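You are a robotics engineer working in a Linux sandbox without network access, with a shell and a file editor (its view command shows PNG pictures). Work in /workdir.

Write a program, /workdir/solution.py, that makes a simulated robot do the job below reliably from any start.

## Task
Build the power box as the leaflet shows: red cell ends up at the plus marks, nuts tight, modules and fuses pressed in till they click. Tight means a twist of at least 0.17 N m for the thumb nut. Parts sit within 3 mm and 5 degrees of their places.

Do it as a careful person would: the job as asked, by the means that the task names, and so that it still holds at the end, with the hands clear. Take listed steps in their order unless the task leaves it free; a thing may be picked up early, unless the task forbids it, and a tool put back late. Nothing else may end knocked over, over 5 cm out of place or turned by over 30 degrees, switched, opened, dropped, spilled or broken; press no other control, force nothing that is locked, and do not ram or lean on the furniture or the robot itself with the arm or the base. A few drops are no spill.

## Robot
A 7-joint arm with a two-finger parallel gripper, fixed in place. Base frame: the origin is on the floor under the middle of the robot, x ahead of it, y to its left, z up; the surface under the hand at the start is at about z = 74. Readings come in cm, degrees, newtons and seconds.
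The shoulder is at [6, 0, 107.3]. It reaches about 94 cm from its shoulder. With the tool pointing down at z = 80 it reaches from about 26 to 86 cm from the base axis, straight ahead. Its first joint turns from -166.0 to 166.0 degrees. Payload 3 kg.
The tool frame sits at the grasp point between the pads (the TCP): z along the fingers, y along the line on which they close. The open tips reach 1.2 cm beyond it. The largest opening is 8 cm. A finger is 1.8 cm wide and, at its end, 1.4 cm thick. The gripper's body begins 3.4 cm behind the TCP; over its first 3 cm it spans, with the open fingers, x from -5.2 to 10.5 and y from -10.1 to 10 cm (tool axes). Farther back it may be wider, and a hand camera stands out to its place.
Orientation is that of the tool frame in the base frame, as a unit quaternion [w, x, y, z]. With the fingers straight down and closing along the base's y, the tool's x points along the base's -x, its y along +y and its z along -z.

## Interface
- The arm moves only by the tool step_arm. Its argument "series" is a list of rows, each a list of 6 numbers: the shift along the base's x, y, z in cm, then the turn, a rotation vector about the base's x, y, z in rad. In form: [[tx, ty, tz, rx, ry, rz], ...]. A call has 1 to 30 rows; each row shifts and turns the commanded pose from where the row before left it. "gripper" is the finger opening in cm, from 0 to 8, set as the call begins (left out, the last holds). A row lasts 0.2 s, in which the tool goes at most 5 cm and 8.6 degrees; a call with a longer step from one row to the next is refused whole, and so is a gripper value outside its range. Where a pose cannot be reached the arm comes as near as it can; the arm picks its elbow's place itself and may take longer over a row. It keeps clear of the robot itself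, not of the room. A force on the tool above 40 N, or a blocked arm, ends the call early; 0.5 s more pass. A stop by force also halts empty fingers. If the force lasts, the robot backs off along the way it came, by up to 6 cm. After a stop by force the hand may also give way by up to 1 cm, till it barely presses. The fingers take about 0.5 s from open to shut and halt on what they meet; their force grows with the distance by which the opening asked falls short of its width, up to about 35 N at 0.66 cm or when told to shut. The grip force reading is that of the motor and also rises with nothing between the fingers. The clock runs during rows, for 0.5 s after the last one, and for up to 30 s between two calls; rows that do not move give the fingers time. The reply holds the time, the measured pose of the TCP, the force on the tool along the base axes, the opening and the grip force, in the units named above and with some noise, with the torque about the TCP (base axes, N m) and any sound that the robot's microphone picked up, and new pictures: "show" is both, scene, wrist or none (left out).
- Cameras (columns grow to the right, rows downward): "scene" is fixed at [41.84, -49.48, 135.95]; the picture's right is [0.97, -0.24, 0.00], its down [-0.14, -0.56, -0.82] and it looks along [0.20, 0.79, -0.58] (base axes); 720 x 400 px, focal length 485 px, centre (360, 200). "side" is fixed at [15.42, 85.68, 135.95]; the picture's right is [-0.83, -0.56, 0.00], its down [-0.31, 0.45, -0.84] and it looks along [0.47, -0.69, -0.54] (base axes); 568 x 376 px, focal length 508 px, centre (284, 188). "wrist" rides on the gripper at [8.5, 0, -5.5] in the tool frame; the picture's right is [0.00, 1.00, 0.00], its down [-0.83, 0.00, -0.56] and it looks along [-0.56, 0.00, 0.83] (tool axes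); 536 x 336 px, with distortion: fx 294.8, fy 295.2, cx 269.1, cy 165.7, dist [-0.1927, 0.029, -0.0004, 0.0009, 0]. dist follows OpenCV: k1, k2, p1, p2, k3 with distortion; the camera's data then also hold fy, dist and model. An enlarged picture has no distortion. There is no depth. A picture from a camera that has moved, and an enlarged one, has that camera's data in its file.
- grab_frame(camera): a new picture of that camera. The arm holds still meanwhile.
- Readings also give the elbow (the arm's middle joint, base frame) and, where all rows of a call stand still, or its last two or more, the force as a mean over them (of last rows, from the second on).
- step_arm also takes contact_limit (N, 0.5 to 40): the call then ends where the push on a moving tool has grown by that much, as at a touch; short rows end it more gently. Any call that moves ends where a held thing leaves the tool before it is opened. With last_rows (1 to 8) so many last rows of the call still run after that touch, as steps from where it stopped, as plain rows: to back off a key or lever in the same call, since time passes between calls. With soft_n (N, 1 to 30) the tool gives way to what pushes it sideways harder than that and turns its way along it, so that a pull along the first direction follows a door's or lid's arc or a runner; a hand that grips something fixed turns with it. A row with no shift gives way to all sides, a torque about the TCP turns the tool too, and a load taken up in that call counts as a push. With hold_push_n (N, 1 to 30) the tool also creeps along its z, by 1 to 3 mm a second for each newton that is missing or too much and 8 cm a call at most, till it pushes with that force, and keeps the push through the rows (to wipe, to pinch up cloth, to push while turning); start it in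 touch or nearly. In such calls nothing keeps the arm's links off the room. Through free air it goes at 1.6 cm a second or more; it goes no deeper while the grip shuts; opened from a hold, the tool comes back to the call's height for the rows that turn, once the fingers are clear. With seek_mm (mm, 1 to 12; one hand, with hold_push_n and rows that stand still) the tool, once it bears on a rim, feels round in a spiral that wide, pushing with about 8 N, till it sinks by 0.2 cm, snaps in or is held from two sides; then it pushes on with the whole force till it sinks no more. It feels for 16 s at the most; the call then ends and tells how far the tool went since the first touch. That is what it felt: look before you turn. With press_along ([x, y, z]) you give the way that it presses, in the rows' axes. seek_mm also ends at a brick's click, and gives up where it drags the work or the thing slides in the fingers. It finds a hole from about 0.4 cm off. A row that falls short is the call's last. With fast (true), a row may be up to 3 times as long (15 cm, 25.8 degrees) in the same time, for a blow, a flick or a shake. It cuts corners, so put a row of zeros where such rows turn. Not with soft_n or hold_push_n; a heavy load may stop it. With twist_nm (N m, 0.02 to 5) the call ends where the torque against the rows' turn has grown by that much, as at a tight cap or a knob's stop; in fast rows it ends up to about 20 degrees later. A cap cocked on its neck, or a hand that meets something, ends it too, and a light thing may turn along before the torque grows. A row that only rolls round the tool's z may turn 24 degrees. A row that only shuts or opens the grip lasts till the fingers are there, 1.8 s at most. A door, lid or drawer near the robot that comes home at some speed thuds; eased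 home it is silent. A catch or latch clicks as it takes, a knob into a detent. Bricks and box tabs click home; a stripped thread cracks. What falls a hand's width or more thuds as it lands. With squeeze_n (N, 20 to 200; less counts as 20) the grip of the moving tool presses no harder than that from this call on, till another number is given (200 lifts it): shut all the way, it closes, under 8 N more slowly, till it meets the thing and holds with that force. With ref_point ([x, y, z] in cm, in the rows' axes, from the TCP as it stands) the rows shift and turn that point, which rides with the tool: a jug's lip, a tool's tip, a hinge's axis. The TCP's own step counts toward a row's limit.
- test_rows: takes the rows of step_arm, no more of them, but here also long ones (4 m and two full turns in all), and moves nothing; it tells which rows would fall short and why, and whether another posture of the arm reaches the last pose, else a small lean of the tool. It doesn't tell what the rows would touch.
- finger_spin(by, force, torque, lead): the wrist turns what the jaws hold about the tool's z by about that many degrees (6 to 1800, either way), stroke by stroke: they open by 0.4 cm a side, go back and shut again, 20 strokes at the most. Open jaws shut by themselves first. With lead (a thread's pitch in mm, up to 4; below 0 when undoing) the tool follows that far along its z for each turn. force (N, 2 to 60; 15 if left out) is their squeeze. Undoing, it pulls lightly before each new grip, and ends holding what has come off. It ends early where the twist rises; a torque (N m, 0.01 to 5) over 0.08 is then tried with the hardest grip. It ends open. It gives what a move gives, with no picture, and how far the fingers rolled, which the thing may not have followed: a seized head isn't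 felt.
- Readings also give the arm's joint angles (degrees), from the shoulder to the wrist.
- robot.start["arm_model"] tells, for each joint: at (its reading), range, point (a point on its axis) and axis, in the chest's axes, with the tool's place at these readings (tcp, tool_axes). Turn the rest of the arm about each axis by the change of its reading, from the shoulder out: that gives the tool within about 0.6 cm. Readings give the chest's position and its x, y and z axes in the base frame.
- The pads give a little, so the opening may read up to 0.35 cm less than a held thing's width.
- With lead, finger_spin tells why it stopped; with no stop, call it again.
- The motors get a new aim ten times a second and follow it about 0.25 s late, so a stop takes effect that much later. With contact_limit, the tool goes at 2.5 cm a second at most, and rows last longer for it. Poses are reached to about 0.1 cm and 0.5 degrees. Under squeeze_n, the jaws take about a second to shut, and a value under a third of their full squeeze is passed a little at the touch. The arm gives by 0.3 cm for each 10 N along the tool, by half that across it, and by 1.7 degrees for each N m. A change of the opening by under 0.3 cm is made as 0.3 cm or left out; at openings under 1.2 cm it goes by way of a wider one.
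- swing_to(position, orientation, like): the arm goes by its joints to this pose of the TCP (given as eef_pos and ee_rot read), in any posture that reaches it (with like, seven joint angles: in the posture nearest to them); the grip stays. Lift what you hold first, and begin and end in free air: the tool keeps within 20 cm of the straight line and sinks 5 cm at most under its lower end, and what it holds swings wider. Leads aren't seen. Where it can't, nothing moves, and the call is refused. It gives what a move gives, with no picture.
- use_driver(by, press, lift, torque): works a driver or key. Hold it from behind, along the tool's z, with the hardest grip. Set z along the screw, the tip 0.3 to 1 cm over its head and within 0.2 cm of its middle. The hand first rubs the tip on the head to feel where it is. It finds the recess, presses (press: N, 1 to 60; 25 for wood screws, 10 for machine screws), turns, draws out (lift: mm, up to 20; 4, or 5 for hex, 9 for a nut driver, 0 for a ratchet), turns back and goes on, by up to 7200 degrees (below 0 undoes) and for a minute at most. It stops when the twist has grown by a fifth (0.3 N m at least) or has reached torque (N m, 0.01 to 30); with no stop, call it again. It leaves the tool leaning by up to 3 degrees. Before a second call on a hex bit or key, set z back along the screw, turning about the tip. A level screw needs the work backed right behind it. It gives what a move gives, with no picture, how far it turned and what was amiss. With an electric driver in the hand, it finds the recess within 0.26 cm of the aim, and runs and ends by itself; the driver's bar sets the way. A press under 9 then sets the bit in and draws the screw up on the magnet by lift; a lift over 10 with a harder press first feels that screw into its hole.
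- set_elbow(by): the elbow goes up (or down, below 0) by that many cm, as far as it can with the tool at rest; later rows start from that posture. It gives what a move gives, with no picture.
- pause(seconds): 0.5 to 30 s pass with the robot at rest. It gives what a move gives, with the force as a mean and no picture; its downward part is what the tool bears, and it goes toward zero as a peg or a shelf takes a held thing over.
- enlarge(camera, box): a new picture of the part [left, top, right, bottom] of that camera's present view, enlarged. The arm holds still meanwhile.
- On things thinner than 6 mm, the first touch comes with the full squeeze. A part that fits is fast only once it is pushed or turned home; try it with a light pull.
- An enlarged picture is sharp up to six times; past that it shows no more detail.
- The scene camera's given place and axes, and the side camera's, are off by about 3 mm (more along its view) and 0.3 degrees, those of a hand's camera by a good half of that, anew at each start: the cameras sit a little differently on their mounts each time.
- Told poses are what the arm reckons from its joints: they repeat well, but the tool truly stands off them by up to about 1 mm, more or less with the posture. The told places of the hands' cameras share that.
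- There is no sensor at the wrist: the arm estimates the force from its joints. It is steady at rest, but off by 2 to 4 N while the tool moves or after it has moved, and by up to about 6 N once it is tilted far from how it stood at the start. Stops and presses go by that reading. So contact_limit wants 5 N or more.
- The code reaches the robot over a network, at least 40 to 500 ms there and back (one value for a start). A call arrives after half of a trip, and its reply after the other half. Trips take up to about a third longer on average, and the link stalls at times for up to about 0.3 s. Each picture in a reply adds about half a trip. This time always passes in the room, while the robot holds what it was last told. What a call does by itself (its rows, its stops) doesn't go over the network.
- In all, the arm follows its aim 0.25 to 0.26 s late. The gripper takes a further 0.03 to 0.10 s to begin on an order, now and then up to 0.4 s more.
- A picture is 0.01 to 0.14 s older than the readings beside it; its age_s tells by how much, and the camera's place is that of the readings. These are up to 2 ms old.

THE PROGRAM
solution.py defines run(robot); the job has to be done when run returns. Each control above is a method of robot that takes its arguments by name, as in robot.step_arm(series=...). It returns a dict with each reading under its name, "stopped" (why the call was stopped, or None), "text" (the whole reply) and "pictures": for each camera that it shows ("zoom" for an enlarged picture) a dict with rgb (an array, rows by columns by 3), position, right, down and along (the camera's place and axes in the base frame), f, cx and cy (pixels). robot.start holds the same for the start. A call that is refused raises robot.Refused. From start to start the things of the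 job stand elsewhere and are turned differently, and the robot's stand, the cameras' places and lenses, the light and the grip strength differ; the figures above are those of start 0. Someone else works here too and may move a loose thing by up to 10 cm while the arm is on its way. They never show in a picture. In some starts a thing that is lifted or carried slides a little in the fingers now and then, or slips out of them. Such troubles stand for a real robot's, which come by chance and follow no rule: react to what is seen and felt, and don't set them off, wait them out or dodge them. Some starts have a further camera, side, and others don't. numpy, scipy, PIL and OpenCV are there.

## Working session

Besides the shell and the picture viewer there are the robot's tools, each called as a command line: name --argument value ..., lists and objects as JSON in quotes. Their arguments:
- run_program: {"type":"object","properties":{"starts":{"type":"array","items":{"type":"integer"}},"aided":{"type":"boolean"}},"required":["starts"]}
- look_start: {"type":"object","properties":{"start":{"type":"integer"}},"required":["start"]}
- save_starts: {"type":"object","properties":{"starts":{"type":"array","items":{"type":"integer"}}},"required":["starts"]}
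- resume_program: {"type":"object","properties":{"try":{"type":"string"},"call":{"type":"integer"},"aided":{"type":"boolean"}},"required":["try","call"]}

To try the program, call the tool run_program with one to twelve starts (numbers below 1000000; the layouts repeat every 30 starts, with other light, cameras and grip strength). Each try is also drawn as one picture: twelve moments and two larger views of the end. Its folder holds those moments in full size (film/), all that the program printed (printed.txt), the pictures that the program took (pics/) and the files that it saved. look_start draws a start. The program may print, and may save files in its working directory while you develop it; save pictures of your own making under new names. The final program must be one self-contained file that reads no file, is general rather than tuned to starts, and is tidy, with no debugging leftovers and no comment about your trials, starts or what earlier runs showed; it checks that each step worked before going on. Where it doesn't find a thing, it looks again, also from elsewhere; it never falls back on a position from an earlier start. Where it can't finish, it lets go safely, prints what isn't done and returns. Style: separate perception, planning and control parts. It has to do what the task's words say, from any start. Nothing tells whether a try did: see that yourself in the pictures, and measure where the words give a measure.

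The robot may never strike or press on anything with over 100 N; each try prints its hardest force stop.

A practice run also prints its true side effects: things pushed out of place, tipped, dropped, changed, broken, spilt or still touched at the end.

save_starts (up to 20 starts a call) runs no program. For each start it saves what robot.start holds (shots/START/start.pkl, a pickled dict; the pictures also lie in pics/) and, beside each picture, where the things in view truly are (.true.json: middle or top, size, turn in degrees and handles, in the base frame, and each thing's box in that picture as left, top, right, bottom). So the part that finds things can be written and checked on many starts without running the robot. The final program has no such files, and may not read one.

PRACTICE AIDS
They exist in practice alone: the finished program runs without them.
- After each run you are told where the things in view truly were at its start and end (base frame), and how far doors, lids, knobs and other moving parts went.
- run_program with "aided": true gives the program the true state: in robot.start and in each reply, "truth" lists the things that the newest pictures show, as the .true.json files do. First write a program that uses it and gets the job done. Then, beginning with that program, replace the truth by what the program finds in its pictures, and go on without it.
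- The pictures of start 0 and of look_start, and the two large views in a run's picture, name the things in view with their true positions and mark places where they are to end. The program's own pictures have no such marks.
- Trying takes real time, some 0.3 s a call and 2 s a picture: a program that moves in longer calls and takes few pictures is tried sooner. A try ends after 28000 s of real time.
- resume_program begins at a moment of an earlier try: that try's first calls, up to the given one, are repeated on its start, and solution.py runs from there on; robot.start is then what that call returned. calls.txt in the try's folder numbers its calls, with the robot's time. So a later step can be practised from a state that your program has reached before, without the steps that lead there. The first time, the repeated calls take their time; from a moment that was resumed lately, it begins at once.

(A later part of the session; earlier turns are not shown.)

View /workdir/view/a.png

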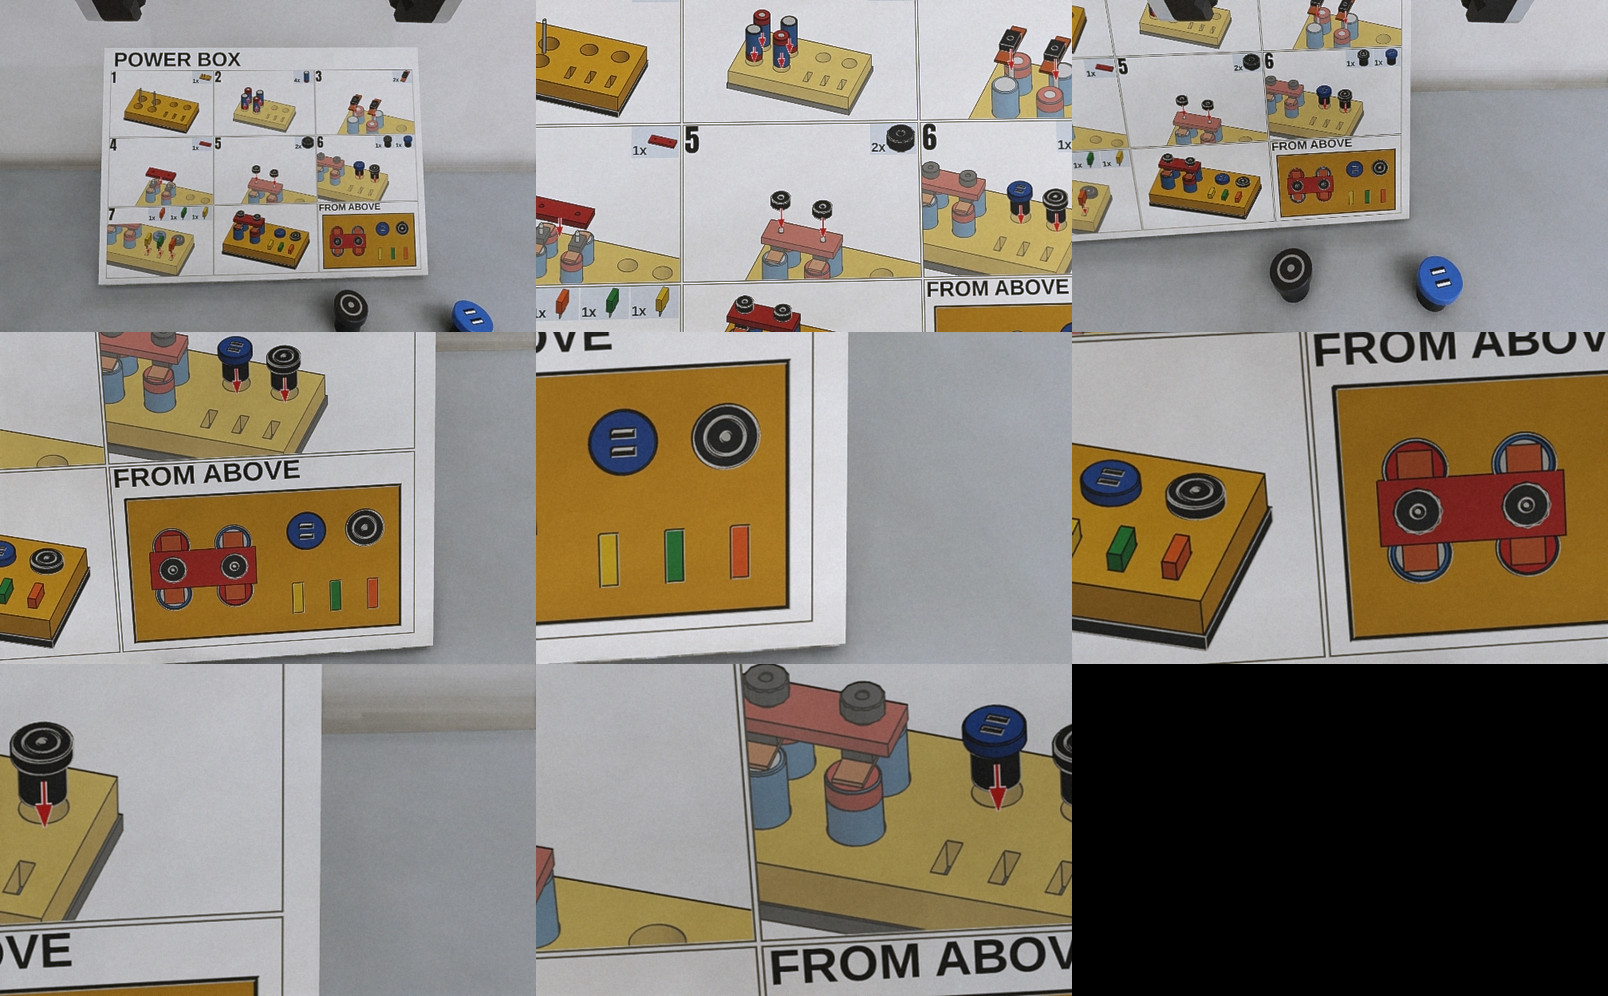

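```bash
cd /workdir && ls && wc -l src/*.py dev/*.py && cat src/10_geometry.py src/20_models.py
```

```text
dev
pics
runs
shots
solution.py
src
start0
view
  144 src/10_geometry.py
  185 src/20_models.py
  187 src/30_vision.py
   23 src/35_calibration.py
   29 src/40_finding.py
   86 src/50_kinematics.py
   73 src/55_room.py
  145 src/60_transfers.py
   84 src/70_arm.py
   35 dev/base.py
   53 dev/dims.py
   24 dev/dims_case.py
   28 dev/dims_case2.py
   24 dev/dims_case3.py
   36 dev/dims_pad.py
   44 dev/dims_parts.py
   23 dev/handgrid.py
   10 dev/lib.py
    0 dev/rep.py
   12 dev/sh.py
   17 dev/sheet.py
    8 dev/t_fam.py
   27 dev/t_plan.py
   13 dev/truth.py
   13 dev/x_1.py
  147 dev/x_exp.py
   23 dev/x_survey.py
    1 dev/x_t0.py
 1494 total
"""Builds the power box: cells, links, clamp plate, thumb nuts, modules, fuses.

Lengths are in cm, angles in degrees, and poses are 4 x 4 matrices in the base frame.
The file has five parts: geometry, models, perception, planning and control, and the job.
"""
import itertools

import cv2
import numpy as np
from scipy.spatial import ConvexHull, cKDTree
from scipy.spatial.transform import Rotation


# ======================================================================================
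# Geometry
# ======================================================================================

X, Y, Z = np.eye(3)


class Trouble(Exception):
    """A step did not work out; the text says what was seen or felt."""


def unit(v):
    return np.asarray(v, float) / np.linalg.norm(v)


def turn(axis, degrees):
    """The pose that turns about an axis through the origin."""
    return pose(rotation=Rotation.from_rotvec(unit(axis) * np.radians(degrees)).as_matrix())


def pose(position=(0, 0, 0), rotation=np.eye(3)):
    m = np.eye(4)
    m[:3, :3], m[:3, 3] = rotation, position
    return m


def shift(x=0.0, y=0.0, z=0.0):
    return pose((x, y, z))


def inverse(m):
    return pose(-m[:3, :3].T @ m[:3, 3], m[:3, :3].T)


def apply(m, points):
    return np.asarray(points, float) @ m[:3, :3].T + m[:3, 3]


def nudged(m, step):
    """The pose shifted by step[:3] and turned about its own origin by the vector step[3:]."""
    return pose(m[:3, 3] + step[:3], Rotation.from_rotvec(step[3:]).as_matrix() @ m[:3, :3])


def difference(a, b):
    """The step for which nudged(a, step) is b."""
    return np.r_[b[:3, 3] - a[:3, 3], Rotation.from_matrix(b[:3, :3] @ a[:3, :3].T).as_rotvec()]


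def apart(a, b):
    """Distance and angle between two poses."""
    step = difference(a, b)
    return np.linalg.norm(step[:3]), np.degrees(np.linalg.norm(step[3:]))


def between(a, b, length, angle):
    """Poses on the straight way from a to b (without a), at most a length and an angle apart."""
    far, wide = apart(a, b)
    count = int(max(1, np.ceil(far / length), np.ceil(wide / angle)))
    step = difference(a, b)
    return [nudged(a, step * (i + 1) / count) for i in range(count)]


def heading(v):
    return np.degrees(np.arctan2(v[1], v[0]))


def wrapped(degrees):
    return (degrees + 180.0) % 360.0 - 180.0


def angle_between(a, b):
    return np.degrees(np.arccos(np.clip(unit(a) @ unit(b), -1, 1)))


class Solid:
    """A convex body of one colour. A mark is a flat print or the mouth of a hole."""

    def __init__(self, vertices, colour, mark=False):
        self.vertices, self.colour, self.mark = np.asarray(vertices, float), colour, mark
        self.planes = np.unique(ConvexHull(self.vertices).equations.round(7), axis=0)
        self.low, self.high = self.vertices.min(0), self.vertices.max(0)

    def entry(self, origin, rays):
        """How far along each ray the body begins; infinite where the ray misses it."""
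        slope = rays @ self.planes[:, :3].T
        slope[np.abs(slope) < 1e-9] = 1e-9
        reach = -(self.planes[:, :3] @ origin + self.planes[:, 3]) / slope
        near = np.where(slope < 0, reach, -np.inf).max(1)
        far = np.where(slope > 0, reach, np.inf).min(1)
        return np.where((near <= far) & (near > 0), near, np.inf)

    def distance(self, points):
        """A lower bound of each point's distance from the body; negative inside."""
        return (points @ self.planes[:, :3].T + self.planes[:, 3]).max(1)


def block(x, y, z, colour, bevel=0.0, mark=False):
    """A box over three ranges, with bevelled edges."""
    middle = np.mean([x, y, z], axis=1)
    half = np.abs(np.diff([x, y, z], axis=1)).ravel() / 2
    signs = np.array(list(itertools.product((-1, 1), repeat=3)))
    insets = bevel * (1 - np.eye(3)) if bevel else np.zeros((1, 3))
    return Solid(np.vstack([middle + signs * (half - inset) for inset in insets]), colour, mark)


def drum(radius, z, colour, bevels=(0.0, 0.0), at=(0.0, 0.0), mark=False, sides=32):
    """An upright cylinder over a range of z, with bevelled rims."""
    rings = [(radius, z[0] + bevels[0]), (radius, z[1] - bevels[1])]
    rings += [(radius - bevel, end) for bevel, end in zip(bevels, z) if bevel]
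    a = np.arange(sides) * 2 * np.pi / sides
    return Solid(np.vstack([np.c_[at[0] + r * np.cos(a), at[1] + r * np.sin(a), np.full(sides, h)]
                            for r, h in rings]), colour, mark)


def film(level, layer=1):
    """The range of z of a mark on a face; a negative layer lies under the face."""
    return tuple(sorted((level + 0.002 * (layer - np.sign(layer)), level + 0.002 * layer)))


def disc(radius, level, colour, layer=1, at=(0.0, 0.0)):
    return drum(radius, film(level, layer), colour, at=at, mark=True, sides=32 if radius > 1 else 20)


def patch(at, size, level, colour, layer=1):
    x, y = [(c - s / 2, c + s / 2) for c, s in zip(at, size)]
    return block(x, y, film(level, layer), colour, mark=True)


def span(size):
    return (-size / 2, size / 2)


# ======================================================================================
# Models of the parts and of the hand
# ======================================================================================

# Each colour's look beside a mid-grey table, and the family that it is sorted into.
COLOURS = {
    "table": ((105, 105, 105), "grey"), "grey": ((100, 100, 100), "grey"), "white": ((165, 165, 165), "grey"),
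    "yellow": ((185, 145, 15), "yellow"), "dull yellow": ((120, 88, 12), "yellow"), "well": ((70, 48, 12), None),
    "red": ((160, 35, 28), "red"), "red hole": ((70, 18, 14), None),
    "blue": ((45, 100, 150), "blue"), "navy": ((35, 70, 145), "blue"), "green": ((25, 115, 40), "green"),
    "orange": ((190, 85, 12), "orange"), "copper": ((125, 52, 15), "orange"),
    "black": ((42, 42, 42), "dark"), "black hole": ((14, 14, 14), "dark"), "unknown": (None, None),
}
COLOUR_NAMES = list(COLOURS)
FAMILIES = ["grey", "dark", "red", "orange", "yellow", "green", "blue"]

DECK = 4.45                      # the case's top face over the table
WELL_FLOOR = 1.5
POST_TOP = 11.55
POST_X = (-8.6, -3.0)
WELLS = [(x, y) for x in POST_X for y in (2.3, -2.3)]
MODULE_HOLES = {"usb module": (3.7, 3.0), "lamp module": (9.1, 3.0)}
FUSE_SLOTS = {"yellow fuse": (2.8, -3.5), "green fuse": (6.3, -3.5), "orange fuse": (9.8, -3.5)}
HOLDER_SLOTS = (-4.0, 0.0, 4.0)
HOLDER_TOP, HOLDER_FLOOR = 2.2, 0.4
CELL_LENGTH, LINK_HEIGHT, PLATE_HEIGHT, NUT_HEIGHT = 7.0, 1.3, 1.0, 1.7
MODULE_STEM, MODULE_HEIGHT, FUSE_HEIGHT = 3.0, 4.0, 3.4


def surface_points(solids, spacing):
    """Points spread over the faces and edges of solids, for clearance checks."""
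    clouds = []
    for solid in solids:
        for a, b, c in solid.vertices[ConvexHull(solid.vertices).simplices]:
            n = int(np.ceil(2 * max(np.linalg.norm(b - a), np.linalg.norm(c - a)) / spacing))
            i, j = np.nonzero(np.add.outer(np.arange(n + 1), np.arange(n + 1)) <= n)
            clouds.append(a + np.outer(i / n, b - a) + np.outer(j / n, c - a))
    cloud = np.vstack(clouds)
    cloud = cloud[np.argsort(-np.linalg.norm(cloud - cloud.mean(0), axis=1))]
    return cloud[np.unique(np.floor(cloud / spacing), axis=0, return_index=True)[1]]


class Kind:
    """One sort of thing: its shape, the ways it can rest, and how many of them there are.

    'period' is the turn about its own z after which it looks the same; 0 for a round thing.
    """

    def __init__(self, name, solids, period, tilts=(), count=1, spacing=0.25):
        self.name, self.solids, self.period, self.count = name, solids, period, count
        self.body = [s for s in solids if not s.mark]
        self.corners = np.vstack([s.vertices for s in self.body])
        self.middle = (self.corners.min(0) + self.corners.max(0)) / 2
        self.radius = np.linalg.norm(self.corners - self.middle, axis=1).max()
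        self.points = surface_points(self.body, spacing)
        self.rests = [self.resting(tilt) for tilt in (np.eye(4),) + tuple(tilts)]

    def resting(self, tilt):
        """The tilted thing with its middle over the origin and its lowest point at z = 0."""
        x, y, _ = apply(tilt, self.middle)
        return shift(-x, -y, -apply(tilt, self.corners)[:, 2].min()) @ tilt


def case_solids():
    solids = [block(span(25.0), span(14.0), (0.0, 1.2), "black"),
              block(span(24.6), span(13.6), (1.2, DECK - 0.002), "dull yellow"),
              patch((0, 0), (24.6, 13.6), DECK - 0.002, "yellow")]
    solids += [disc(1.667, DECK, "well", at=at) for at in WELLS]
    solids += [disc(1.45, DECK, "well", at=at) for at in MODULE_HOLES.values()]
    solids += [patch(at, (1.0, 3.0), DECK, "well") for at in FUSE_SLOTS.values()]
    return solids + [drum(0.33, (DECK, POST_TOP), "unknown", at=(x, 0), sides=12) for x in POST_X]


def cell_solids():
    top = CELL_LENGTH
    return [drum(1.605, (0.0, 5.64), "blue", (0.12, 0.0)), drum(1.605, (5.64, top - 0.14), "red"),
            drum(1.605, (top - 0.14, top), "blue", (0.0, 0.12)), disc(1.3, 0.0, "grey", -1),
            disc(1.42, top, "red"), disc(0.65, top, "grey", 2)]


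def link_solids():
    return [block(span(1.82), span(6.6), (0.0, 0.25), "copper", 0.03),
            block(span(1.72), span(2.8), (0.25, LINK_HEIGHT), "black", 0.04),
            disc(0.38, LINK_HEIGHT, "black hole"), disc(0.38, 0.0, "red hole", -1)]


def plate_solids():
    holes = [disc(0.38, level, "red hole", layer, (x, 0))
             for x in (-2.8, 2.8) for level, layer in ((PLATE_HEIGHT, 1), (0.0, -1))]
    return [block(span(9.6), span(3.6), (0.0, PLATE_HEIGHT), "red", 0.04)] + holes


def nut_solids():
    return [drum(0.85, (0.0, 0.5), "black"), drum(1.24, (0.5, NUT_HEIGHT), "black", (0.1, 0.1)),
            disc(0.34, NUT_HEIGHT, "black hole"), disc(0.34, 0.0, "black hole", -1)]


def module_solids(colour):
    return [drum(1.4, (0.0, MODULE_STEM), "black", (0.1, 0.0)),
            drum(1.803, (MODULE_STEM, MODULE_HEIGHT), colour, (0.0, 0.12))]


def usb_solids():
    sockets = [patch((0, y), (1.31, 0.55), MODULE_HEIGHT, "black hole") for y in (-0.5, 0.5)]
    tongues = [patch((0, y + 0.086), (1.12, 0.2), MODULE_HEIGHT, "white", 2) for y in (-0.5, 0.5)]
    return module_solids("navy") + sockets + tongues


def lamp_solids():
    rings = ((1.155, "white"), (0.955, "black"), (0.304, "white"))
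    return module_solids("black") + [disc(r, MODULE_HEIGHT, c, i + 1) for i, (r, c) in enumerate(rings)]


def fuse_solids(colour):
    blades = [block(span(0.1), (side * 0.36, side * 1.16), (0.0, 1.3), "grey") for side in (-1, 1)]
    return blades + [block(span(0.9), span(2.9), (1.3, FUSE_HEIGHT), colour, 0.06)]


def holder_solids():
    slots = [patch((x, 0), (1.08, 3.09), HOLDER_TOP, "black hole") for x in HOLDER_SLOTS]
    return [block(span(11.6), span(5.0), (0.0, HOLDER_TOP), "black", 0.04)] + slots


def leaflet_solids():
    """A board that leans back from its lower edge, which runs along x; it faces -y."""
    face = np.array([(x, 18.9 * t, 26.5 * t) for x in span(42.0) for t in (0, 1)])
    return [Solid(np.vstack([face, face + (0, 0.3, 0)]), "white")]


UPSIDE_DOWN, ON_X_FACE, ON_Y_FACE = turn(X, 180), turn(Y, 90), turn(X, 90)
CASE = Kind("case", case_solids(), 360, spacing=0.4)
LEAFLET = Kind("leaflet", leaflet_solids(), 360, spacing=1.2)
HOLDER = Kind("fuse holder", holder_solids(), 180, spacing=0.3)
CELL = Kind("cell", cell_solids(), 0, (UPSIDE_DOWN, ON_X_FACE), 4)
LINK = Kind("copper link", link_solids(), 180, (UPSIDE_DOWN, ON_X_FACE), 2)
PLATE = Kind("clamp plate", plate_solids(), 180, (ON_Y_FACE,))
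NUT = Kind("thumb nut", nut_solids(), 0, (UPSIDE_DOWN, ON_X_FACE), 2)
USB = Kind("usb module", usb_solids(), 360, (UPSIDE_DOWN, turn(Y, 82)))
LAMP = Kind("lamp module", lamp_solids(), 0, (UPSIDE_DOWN, turn(Y, 82)))
FUSES = [Kind(colour + " fuse", fuse_solids(colour), 180, (UPSIDE_DOWN, ON_X_FACE, ON_Y_FACE))
         for colour in ("yellow", "green", "orange")]
LOOSE_KINDS = [HOLDER, PLATE, CELL, USB, LINK, LAMP] + FUSES + [NUT]

# The wrist camera's nominal pose in the tool frame.
MOUNT = pose((8.5, 0.0, -5.5), np.c_[Y, -unit((12.5, 0, 8.5)), unit((-8.5, 0, 12.5))])
TIP = 1.17                       # how far the finger tips reach beyond the TCP
PAD_MIDDLE = 0.3


def pad_solids(gap):
    """The finger ends as the wrist camera sees them."""
    solids = []
    for side in (-1, 1):
        inner, back, outer = [side * (gap / 2 + t) for t in (0.0, 0.974, 1.464)]
        solids += [block(span(1.644), (inner, back), (-0.585, 1.003), "black"),
                   block((0.52, 0.822), (back, outer), (-0.585, 1.003), "white"),
                   Solid([(x, y + side * flare, z) for x in (-0.85, 0.95) for y in (back - 0.15 * side, outer + 0.1 * side)
                          for flare, z in ((0.0, -0.586), (1.3, -2.6))], "unknown")]
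    return solids


def finger_solids(gap):
    solids = []
    for side in (-1, 1):
        inner, outer = side * gap / 2, side * (gap / 2 + 1.47)
        end = [(x * w, y, z) for x in (-1, 1) for y in (inner, outer) for w, z in ((0.66, TIP), (0.87, 0.95), (0.9, -0.6))]
        shank = [(x * w, inner + side * t, z) for x in (-1, 1)
                 for w, z, thickness in ((0.95, -0.6, (0.8, 1.6)), (1.05, -2.5, (1.2, 2.7)), (1.05, -3.4, (1.2, 2.7)))
                 for t in thickness]
        solids += [Solid(end, "black"), Solid(shank, "white")]
    return solids


def hand_solids():
    palm = [(x * w, y * 10.2, z) for x in (-1, 1) for y in (-1, 1) for w, z in ((1.6, -3.4), (2.3, -5.7), (3.1, -10.0), (3.1, -12.5))]
    camera = block(span(2.7), span(2.5), (-2.9, 0.05), "black")
    bracket = [(x, y, z + t) for x, z in ((8.6, -7.4), (2.5, -9.6)) for y in (-0.8, 0.8) for t in (-0.6, 0.6)]
    return [Solid(palm, "white"), block((-5.25, -2.0), span(3.4), (-9.0, -4.65), "black"),
            Solid(apply(MOUNT, camera.vertices), "black"), Solid(bracket, "black"),
            drum(4.6, (-19.0, -11.0), "white", sides=12), block(span(7.0), (-10.0, 10.0), (-15.5, -11.0), "white")]


HAND = hand_solids()
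```

```bash
cd /workdir && cat src/30_vision.py src/35_calibration.py src/40_finding.py
```

```text
# ======================================================================================
# Perception: pictures, and fitting models to their edges
# ======================================================================================

def features(rgb):
    """Colour shares, which shading leaves alone, and the logarithm of the brightness."""
    total = rgb.sum(-1, keepdims=True) + 24.0
    return np.concatenate([3.0 * (rgb + 8.0) / total, np.log(total)], -1).astype(np.float32)


def colour_steps():
    """For each pair of colours, the weights that read their difference in features as 1."""
    table = np.full((len(COLOURS), len(COLOURS), 4), np.nan, np.float32)
    for (i, (a, _)), (j, (b, _)) in itertools.product(enumerate(COLOURS.values()), repeat=2):
        if a and b:
            change = features(np.array(a, float)) - features(np.array(b, float))
            if np.linalg.norm(change) > 0.2:
                weights = change * (1, 1, 1, 0.15 if np.linalg.norm(change[:3]) > 0.45 else 1)
                table[i, j] = weights / (weights @ change)
    return table


COLOUR_STEPS = colour_steps()


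class View:
    """A picture without distortion, with the pose of its camera (x right, y down, z ahead)."""

    def __init__(self, picture, gain=(1.0, 1.0, 1.0), mounting=np.eye(4)):
        axes = np.c_[picture["right"], picture["down"], picture["along"]]
        self.told = pose(picture["position"], Rotation.from_matrix(axes).as_matrix())
        self.camera = self.told @ mounting
        self.f, self.centre = picture["f"], np.array([picture["cx"], picture["cy"]]) - 0.5
        self.rgb = np.asarray(picture["rgb"], np.float32) * np.float32(gain)
        self.size = np.array(self.rgb.shape[1::-1])
        self.features = features(cv2.GaussianBlur(self.rgb, (0, 0), 0.8))

    @property
    def origin(self):
        return self.camera[:3, 3]

    def project(self, points):
        local = (np.asarray(points, float) - self.origin) @ self.camera[:3, :3]
        return self.f * local[..., :2] / np.maximum(local[..., 2:], 0.5) + self.centre

    def rays(self, pixels):
        flat = (np.asarray(pixels, float) - self.centre) / self.f
        return np.concatenate([flat, np.ones_like(flat[..., :1])], -1) @ self.camera[:3, :3].T

    def on_level(self, pixels, z):
        rays = self.rays(pixels)
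        return self.origin + rays * ((z - self.origin[2]) / np.minimum(rays[..., 2:], -1e-3))

    def scale(self, point):
        """Pixels to the cm at a point."""
        return self.f / max((point - self.origin) @ self.camera[:3, 2], 1.0)

    def shows(self, pixels, border=0.0):
        return ((pixels >= border) & (pixels <= self.size - 1 - border)).all(-1)


def sample(image, pixels):
    return cv2.remap(image, pixels[..., 0].astype(np.float32), pixels[..., 1].astype(np.float32),
                     cv2.INTER_LINEAR, borderMode=cv2.BORDER_REPLICATE)


def trace(view, pixels, bodies):
    """The solid that each pixel shows among (solids, pose) pairs, or None for the table."""
    rays = view.rays(pixels)
    depth, hit = np.full(len(pixels), np.inf), np.full(len(pixels), -1)
    every = []
    for solids, where in bodies:
        origin, local = apply(inverse(where), view.origin), rays @ where[:3, :3]
        for solid in solids:
            outline = view.project(apply(where, solid.vertices))
            near = np.flatnonzero(((pixels >= outline.min(0)) & (pixels <= outline.max(0))).all(1))
            if len(near):
                entry = solid.entry(origin, local[near])
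                nearer = entry < depth[near]
                depth[near[nearer]], hit[near[nearer]] = entry[nearer], len(every)
            every.append(solid)
    return hit, every


def expected_edges(view, solids, where, others, spacing=5.0):
    """Points on a model's visible colour edges, their outward normals and the change of colour."""
    owner, ends, share, normals = [], [], [], []
    for index, solid in enumerate(solids):
        flat = view.project(apply(where, solid.vertices))
        ring = cv2.convexHull(flat.astype(np.float32), returnPoints=False).ravel()
        following = np.roll(ring, -1)
        sides = flat[following] - flat[ring]
        lengths = np.linalg.norm(sides, axis=1) + 1e-9
        total = np.cumsum(lengths)
        along = np.arange(spacing / 2, total[-1], max(spacing, total[-1] / 200))
        side = np.searchsorted(total, along)
        owner.append(np.full(len(side), index))
        ends.append(np.c_[ring[side], following[side]])
        share.append(1 - (total[side] - along) / lengths[side])
        normals.append(sides[side][:, ::-1] * (1, -1) / lengths[side, None])
    points = np.vstack([s.vertices[e[:, 0]] * (1 - t[:, None]) + s.vertices[e[:, 1]] * t[:, None]
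                        for s, e, t in zip(solids, ends, share)])
    owner, normals = np.concatenate(owner), np.vstack(normals)
    pixels = view.project(apply(where, points))
    probes = np.vstack([pixels + normals * step for step in (-0.7, -2.5, 0.7, 3.0)])
    hit, every = trace(view, probes, [(solids, where)] + list(others))
    colours = np.array([COLOUR_NAMES.index(s.colour) for s in every] + [COLOUR_NAMES.index("table")])
    inner, deep, outer, wide = colours[hit].reshape(4, -1)
    keep = ((hit[:len(owner)] == owner) & (inner == deep) & (outer == wide) & view.shows(pixels, 4)
            & np.isfinite(COLOUR_STEPS[inner, outer, 0]))
    source = np.c_[owner, np.vstack(ends), np.concatenate(share)]
    return points[keep], normals[keep], COLOUR_STEPS[inner, outer][keep], source[keep]


def locate_edges(view, pixels, normals, changes, reach):
    """Where the expected change of colour lies along each normal, and whether it was found."""
    steps = np.arange(-np.ceil(reach) - 4, np.ceil(reach) + 5)
    lines = pixels[:, None] + normals[:, None] * steps[None, :, None]
    aside = normals[:, None, ::-1] * (1.2, -1.2)
    profile = sum(sample(view.features, lines + k * aside) for k in (-1, 0, 1)) / 3
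    level = np.einsum("nkc,nc->nk", profile, changes)
    rise = (level[:, :-4] - level[:, 4:])[:, 2:-2] * view.shows(lines[:, 4:-4], 2)
    peak = (rise >= np.roll(rise, 1, 1)) & (rise >= np.roll(rise, -1, 1))
    weight = np.minimum(rise, 0.9) * peak * np.exp(-0.5 * (steps[4:-4] / (0.9 * reach)) ** 2)
    best, rows = weight.argmax(1), np.arange(len(pixels))
    fine = np.arange(-2.75, 3.0, 0.5)
    lines = pixels[:, None] + normals[:, None] * (steps[4:-4][best, None] + fine)[..., None]
    colour = sum(sample(view.rgb, lines + k * aside) for k in (-1, 0, 1)) / 3
    inner, outer = colour[:, :2].mean(1), colour[:, -2:].mean(1)
    contrast = inner - outer
    share = np.einsum("nkc,nc->nk", colour - outer[:, None], contrast) / ((contrast ** 2).sum(1, keepdims=True) + 1e-6)
    offset = steps[4:-4][best] - 3.0 + 0.5 * np.clip(share, -0.1, 1.1).sum(1)
    return offset, (rise[rows, best] > 0.22) & (weight[rows, best] > 0)


class Edges:
    """A model's edge points together with the places where a picture shows them."""

    def __init__(self, view, solids, where, others, reach):
        points, normals, changes, source = expected_edges(view, solids, where, others)
        self.view, self.expected = view, len(points)
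        found, offset = np.zeros(0, bool), np.zeros(0)
        pixels = view.project(apply(where, points))
        if self.expected:
            offset, found = locate_edges(view, pixels, normals, changes, reach)
        self.points, self.normals, self.source = points[found], normals[found], source[found]
        self.seen = (pixels + normals * offset[:, None])[found]

    def misfit(self, where):
        return ((self.view.project(apply(where, self.points)) - self.seen) * self.normals).sum(1)

    def support(self, where, within):
        return np.sum(np.abs(self.misfit(where)) < within) / max(self.expected, 12)


def robust_solve(misfit, start, spread, tolerance, rounds, worth=60.0):
    """Least squares that discounts outliers.

    'spread' is each unknown's prior spread about zero; the misfits count as 'worth' independent ones at most.
    """
    x = np.array(start, float)
    for _ in range(rounds):
        r = misfit(x)
        slopes = np.stack([(misfit(x + 1e-4 * e) - r) / 1e-4 for e in np.eye(len(x))], 1)
        weights = min(1.0, worth / max(len(r), 1)) / (1 + (r / tolerance) ** 2) ** 2 / max(tolerance, 0.7) ** 2
        normal = slopes.T @ (slopes * weights[:, None]) + np.diag(1 / spread ** 2)
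        x -= np.linalg.solve(normal, slopes.T @ (weights * r) + x / spread ** 2)
    return x


def fit(view, solids, guess, freedom, others=(), reach=0.4, axes=np.eye(3)):
    """Moves a model onto its edges. 'freedom' holds the prior spreads along and about 'axes'.

    Returns the pose and the share of the expected edges that the picture bears out.
    """
    spread = np.r_[freedom[:3], np.radians(freedom[3:])]

    def moved(x):
        return nudged(guess, np.r_[axes @ x[:3], axes @ x[3:]])

    x, scale = np.zeros(6), view.scale(guess[:3, 3])
    for pixels in np.geomspace(max(reach * scale, 3.0), 3.0, 4):
        edges = Edges(view, solids, moved(x), others, pixels)
        x = robust_solve(lambda v: edges.misfit(moved(v)), x, spread, max(0.45 * pixels, 1.0), 4)
    return moved(x), edges.support(moved(x), max(1.3, 0.03 * scale))

def calibrate(pad_views, case_views, case):
    """How the camera truly sits on the hand, and the case's pose, from all the views together.

    'pad_views' are (view, finger gap) pairs; 'case_views' are (view, other bodies) pairs.
    """
    x = np.zeros(12)
    spread = np.r_[[0.2] * 3, np.radians([0.5] * 3), 1.0, 1.0, 0.5, 1e-4, 1e-4, 0.05]

    def place(v):
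        for view, _ in pad_views + case_views:
            view.camera = view.told @ nudged(np.eye(4), v[:6])
        return [view.told @ inverse(MOUNT) for view, _ in pad_views] + [nudged(case, v[6:])] * len(case_views)

    models = [(view, pad_solids(gap), ()) for view, gap in pad_views]
    models += [(view, CASE.solids, others) for view, others in case_views]
    for reach in (14.0, 8.0, 5.0, 3.0, 3.0):
        edges = [Edges(view, solids, where, others, reach) for (view, solids, others), where in zip(models, place(x))]
        x = robust_solve(lambda v: np.concatenate([e.misfit(where) for e, where in zip(edges, place(v))]),
                         x, spread, max(0.45 * reach, 1.0), 4, 600.0)
    support = min(e.support(where, 2.0) for e, where in zip(edges, place(x)))
    return nudged(np.eye(4), x[:6]), nudged(case, x[6:]), support



# ======================================================================================
# Perception: finding things by their colours and outlines
# ======================================================================================

def white_balance(view):
    """The gain that makes the table, which fills most of the picture, mid-grey."""
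    pixels = view.rgb.reshape(-1, 3)
    shares = features(pixels)[:, :3]
    plain = np.abs(shares - np.median(shares, 0)).max(1) < 0.08
    return 105.0 / np.median(pixels[plain], 0)


def colour_families(view):
    """Each pixel's index in FAMILIES."""
    rgb = cv2.GaussianBlur(view.rgb, (0, 0), 0.7)
    hue, _, value = cv2.split(cv2.cvtColor(rgb, cv2.COLOR_RGB2HSV))
    vivid = value - rgb.min(2) > 0.2 * value + 9.0
    grey = np.where(vivid, 0.0, rgb.mean(2)).astype(np.float32)
    small = cv2.resize(grey, None, fx=0.125, fy=0.125, interpolation=cv2.INTER_AREA)
    reach = int(np.clip(view.scale(view.on_level(view.size / 2, view.origin[2] - 1)) * 0 + 13, 5, 31))
    table = cv2.morphologyEx(small, cv2.MORPH_CLOSE, np.ones((reach, reach), np.uint8))
    table = cv2.resize(cv2.blur(table, (5, 5)), tuple(view.size))
    families = np.where(grey < 0.56 * table, FAMILIES.index("dark"), 0).astype(np.uint8)
    limits = [11, 32, 70, 175, 290]
    names = ["red", "orange", "yellow", "green", "blue", "red"]
    families[vivid] = np.array([FAMILIES.index(n) for n in names], np.uint8)[np.digitize(hue[vivid], limits)]
    return families
```

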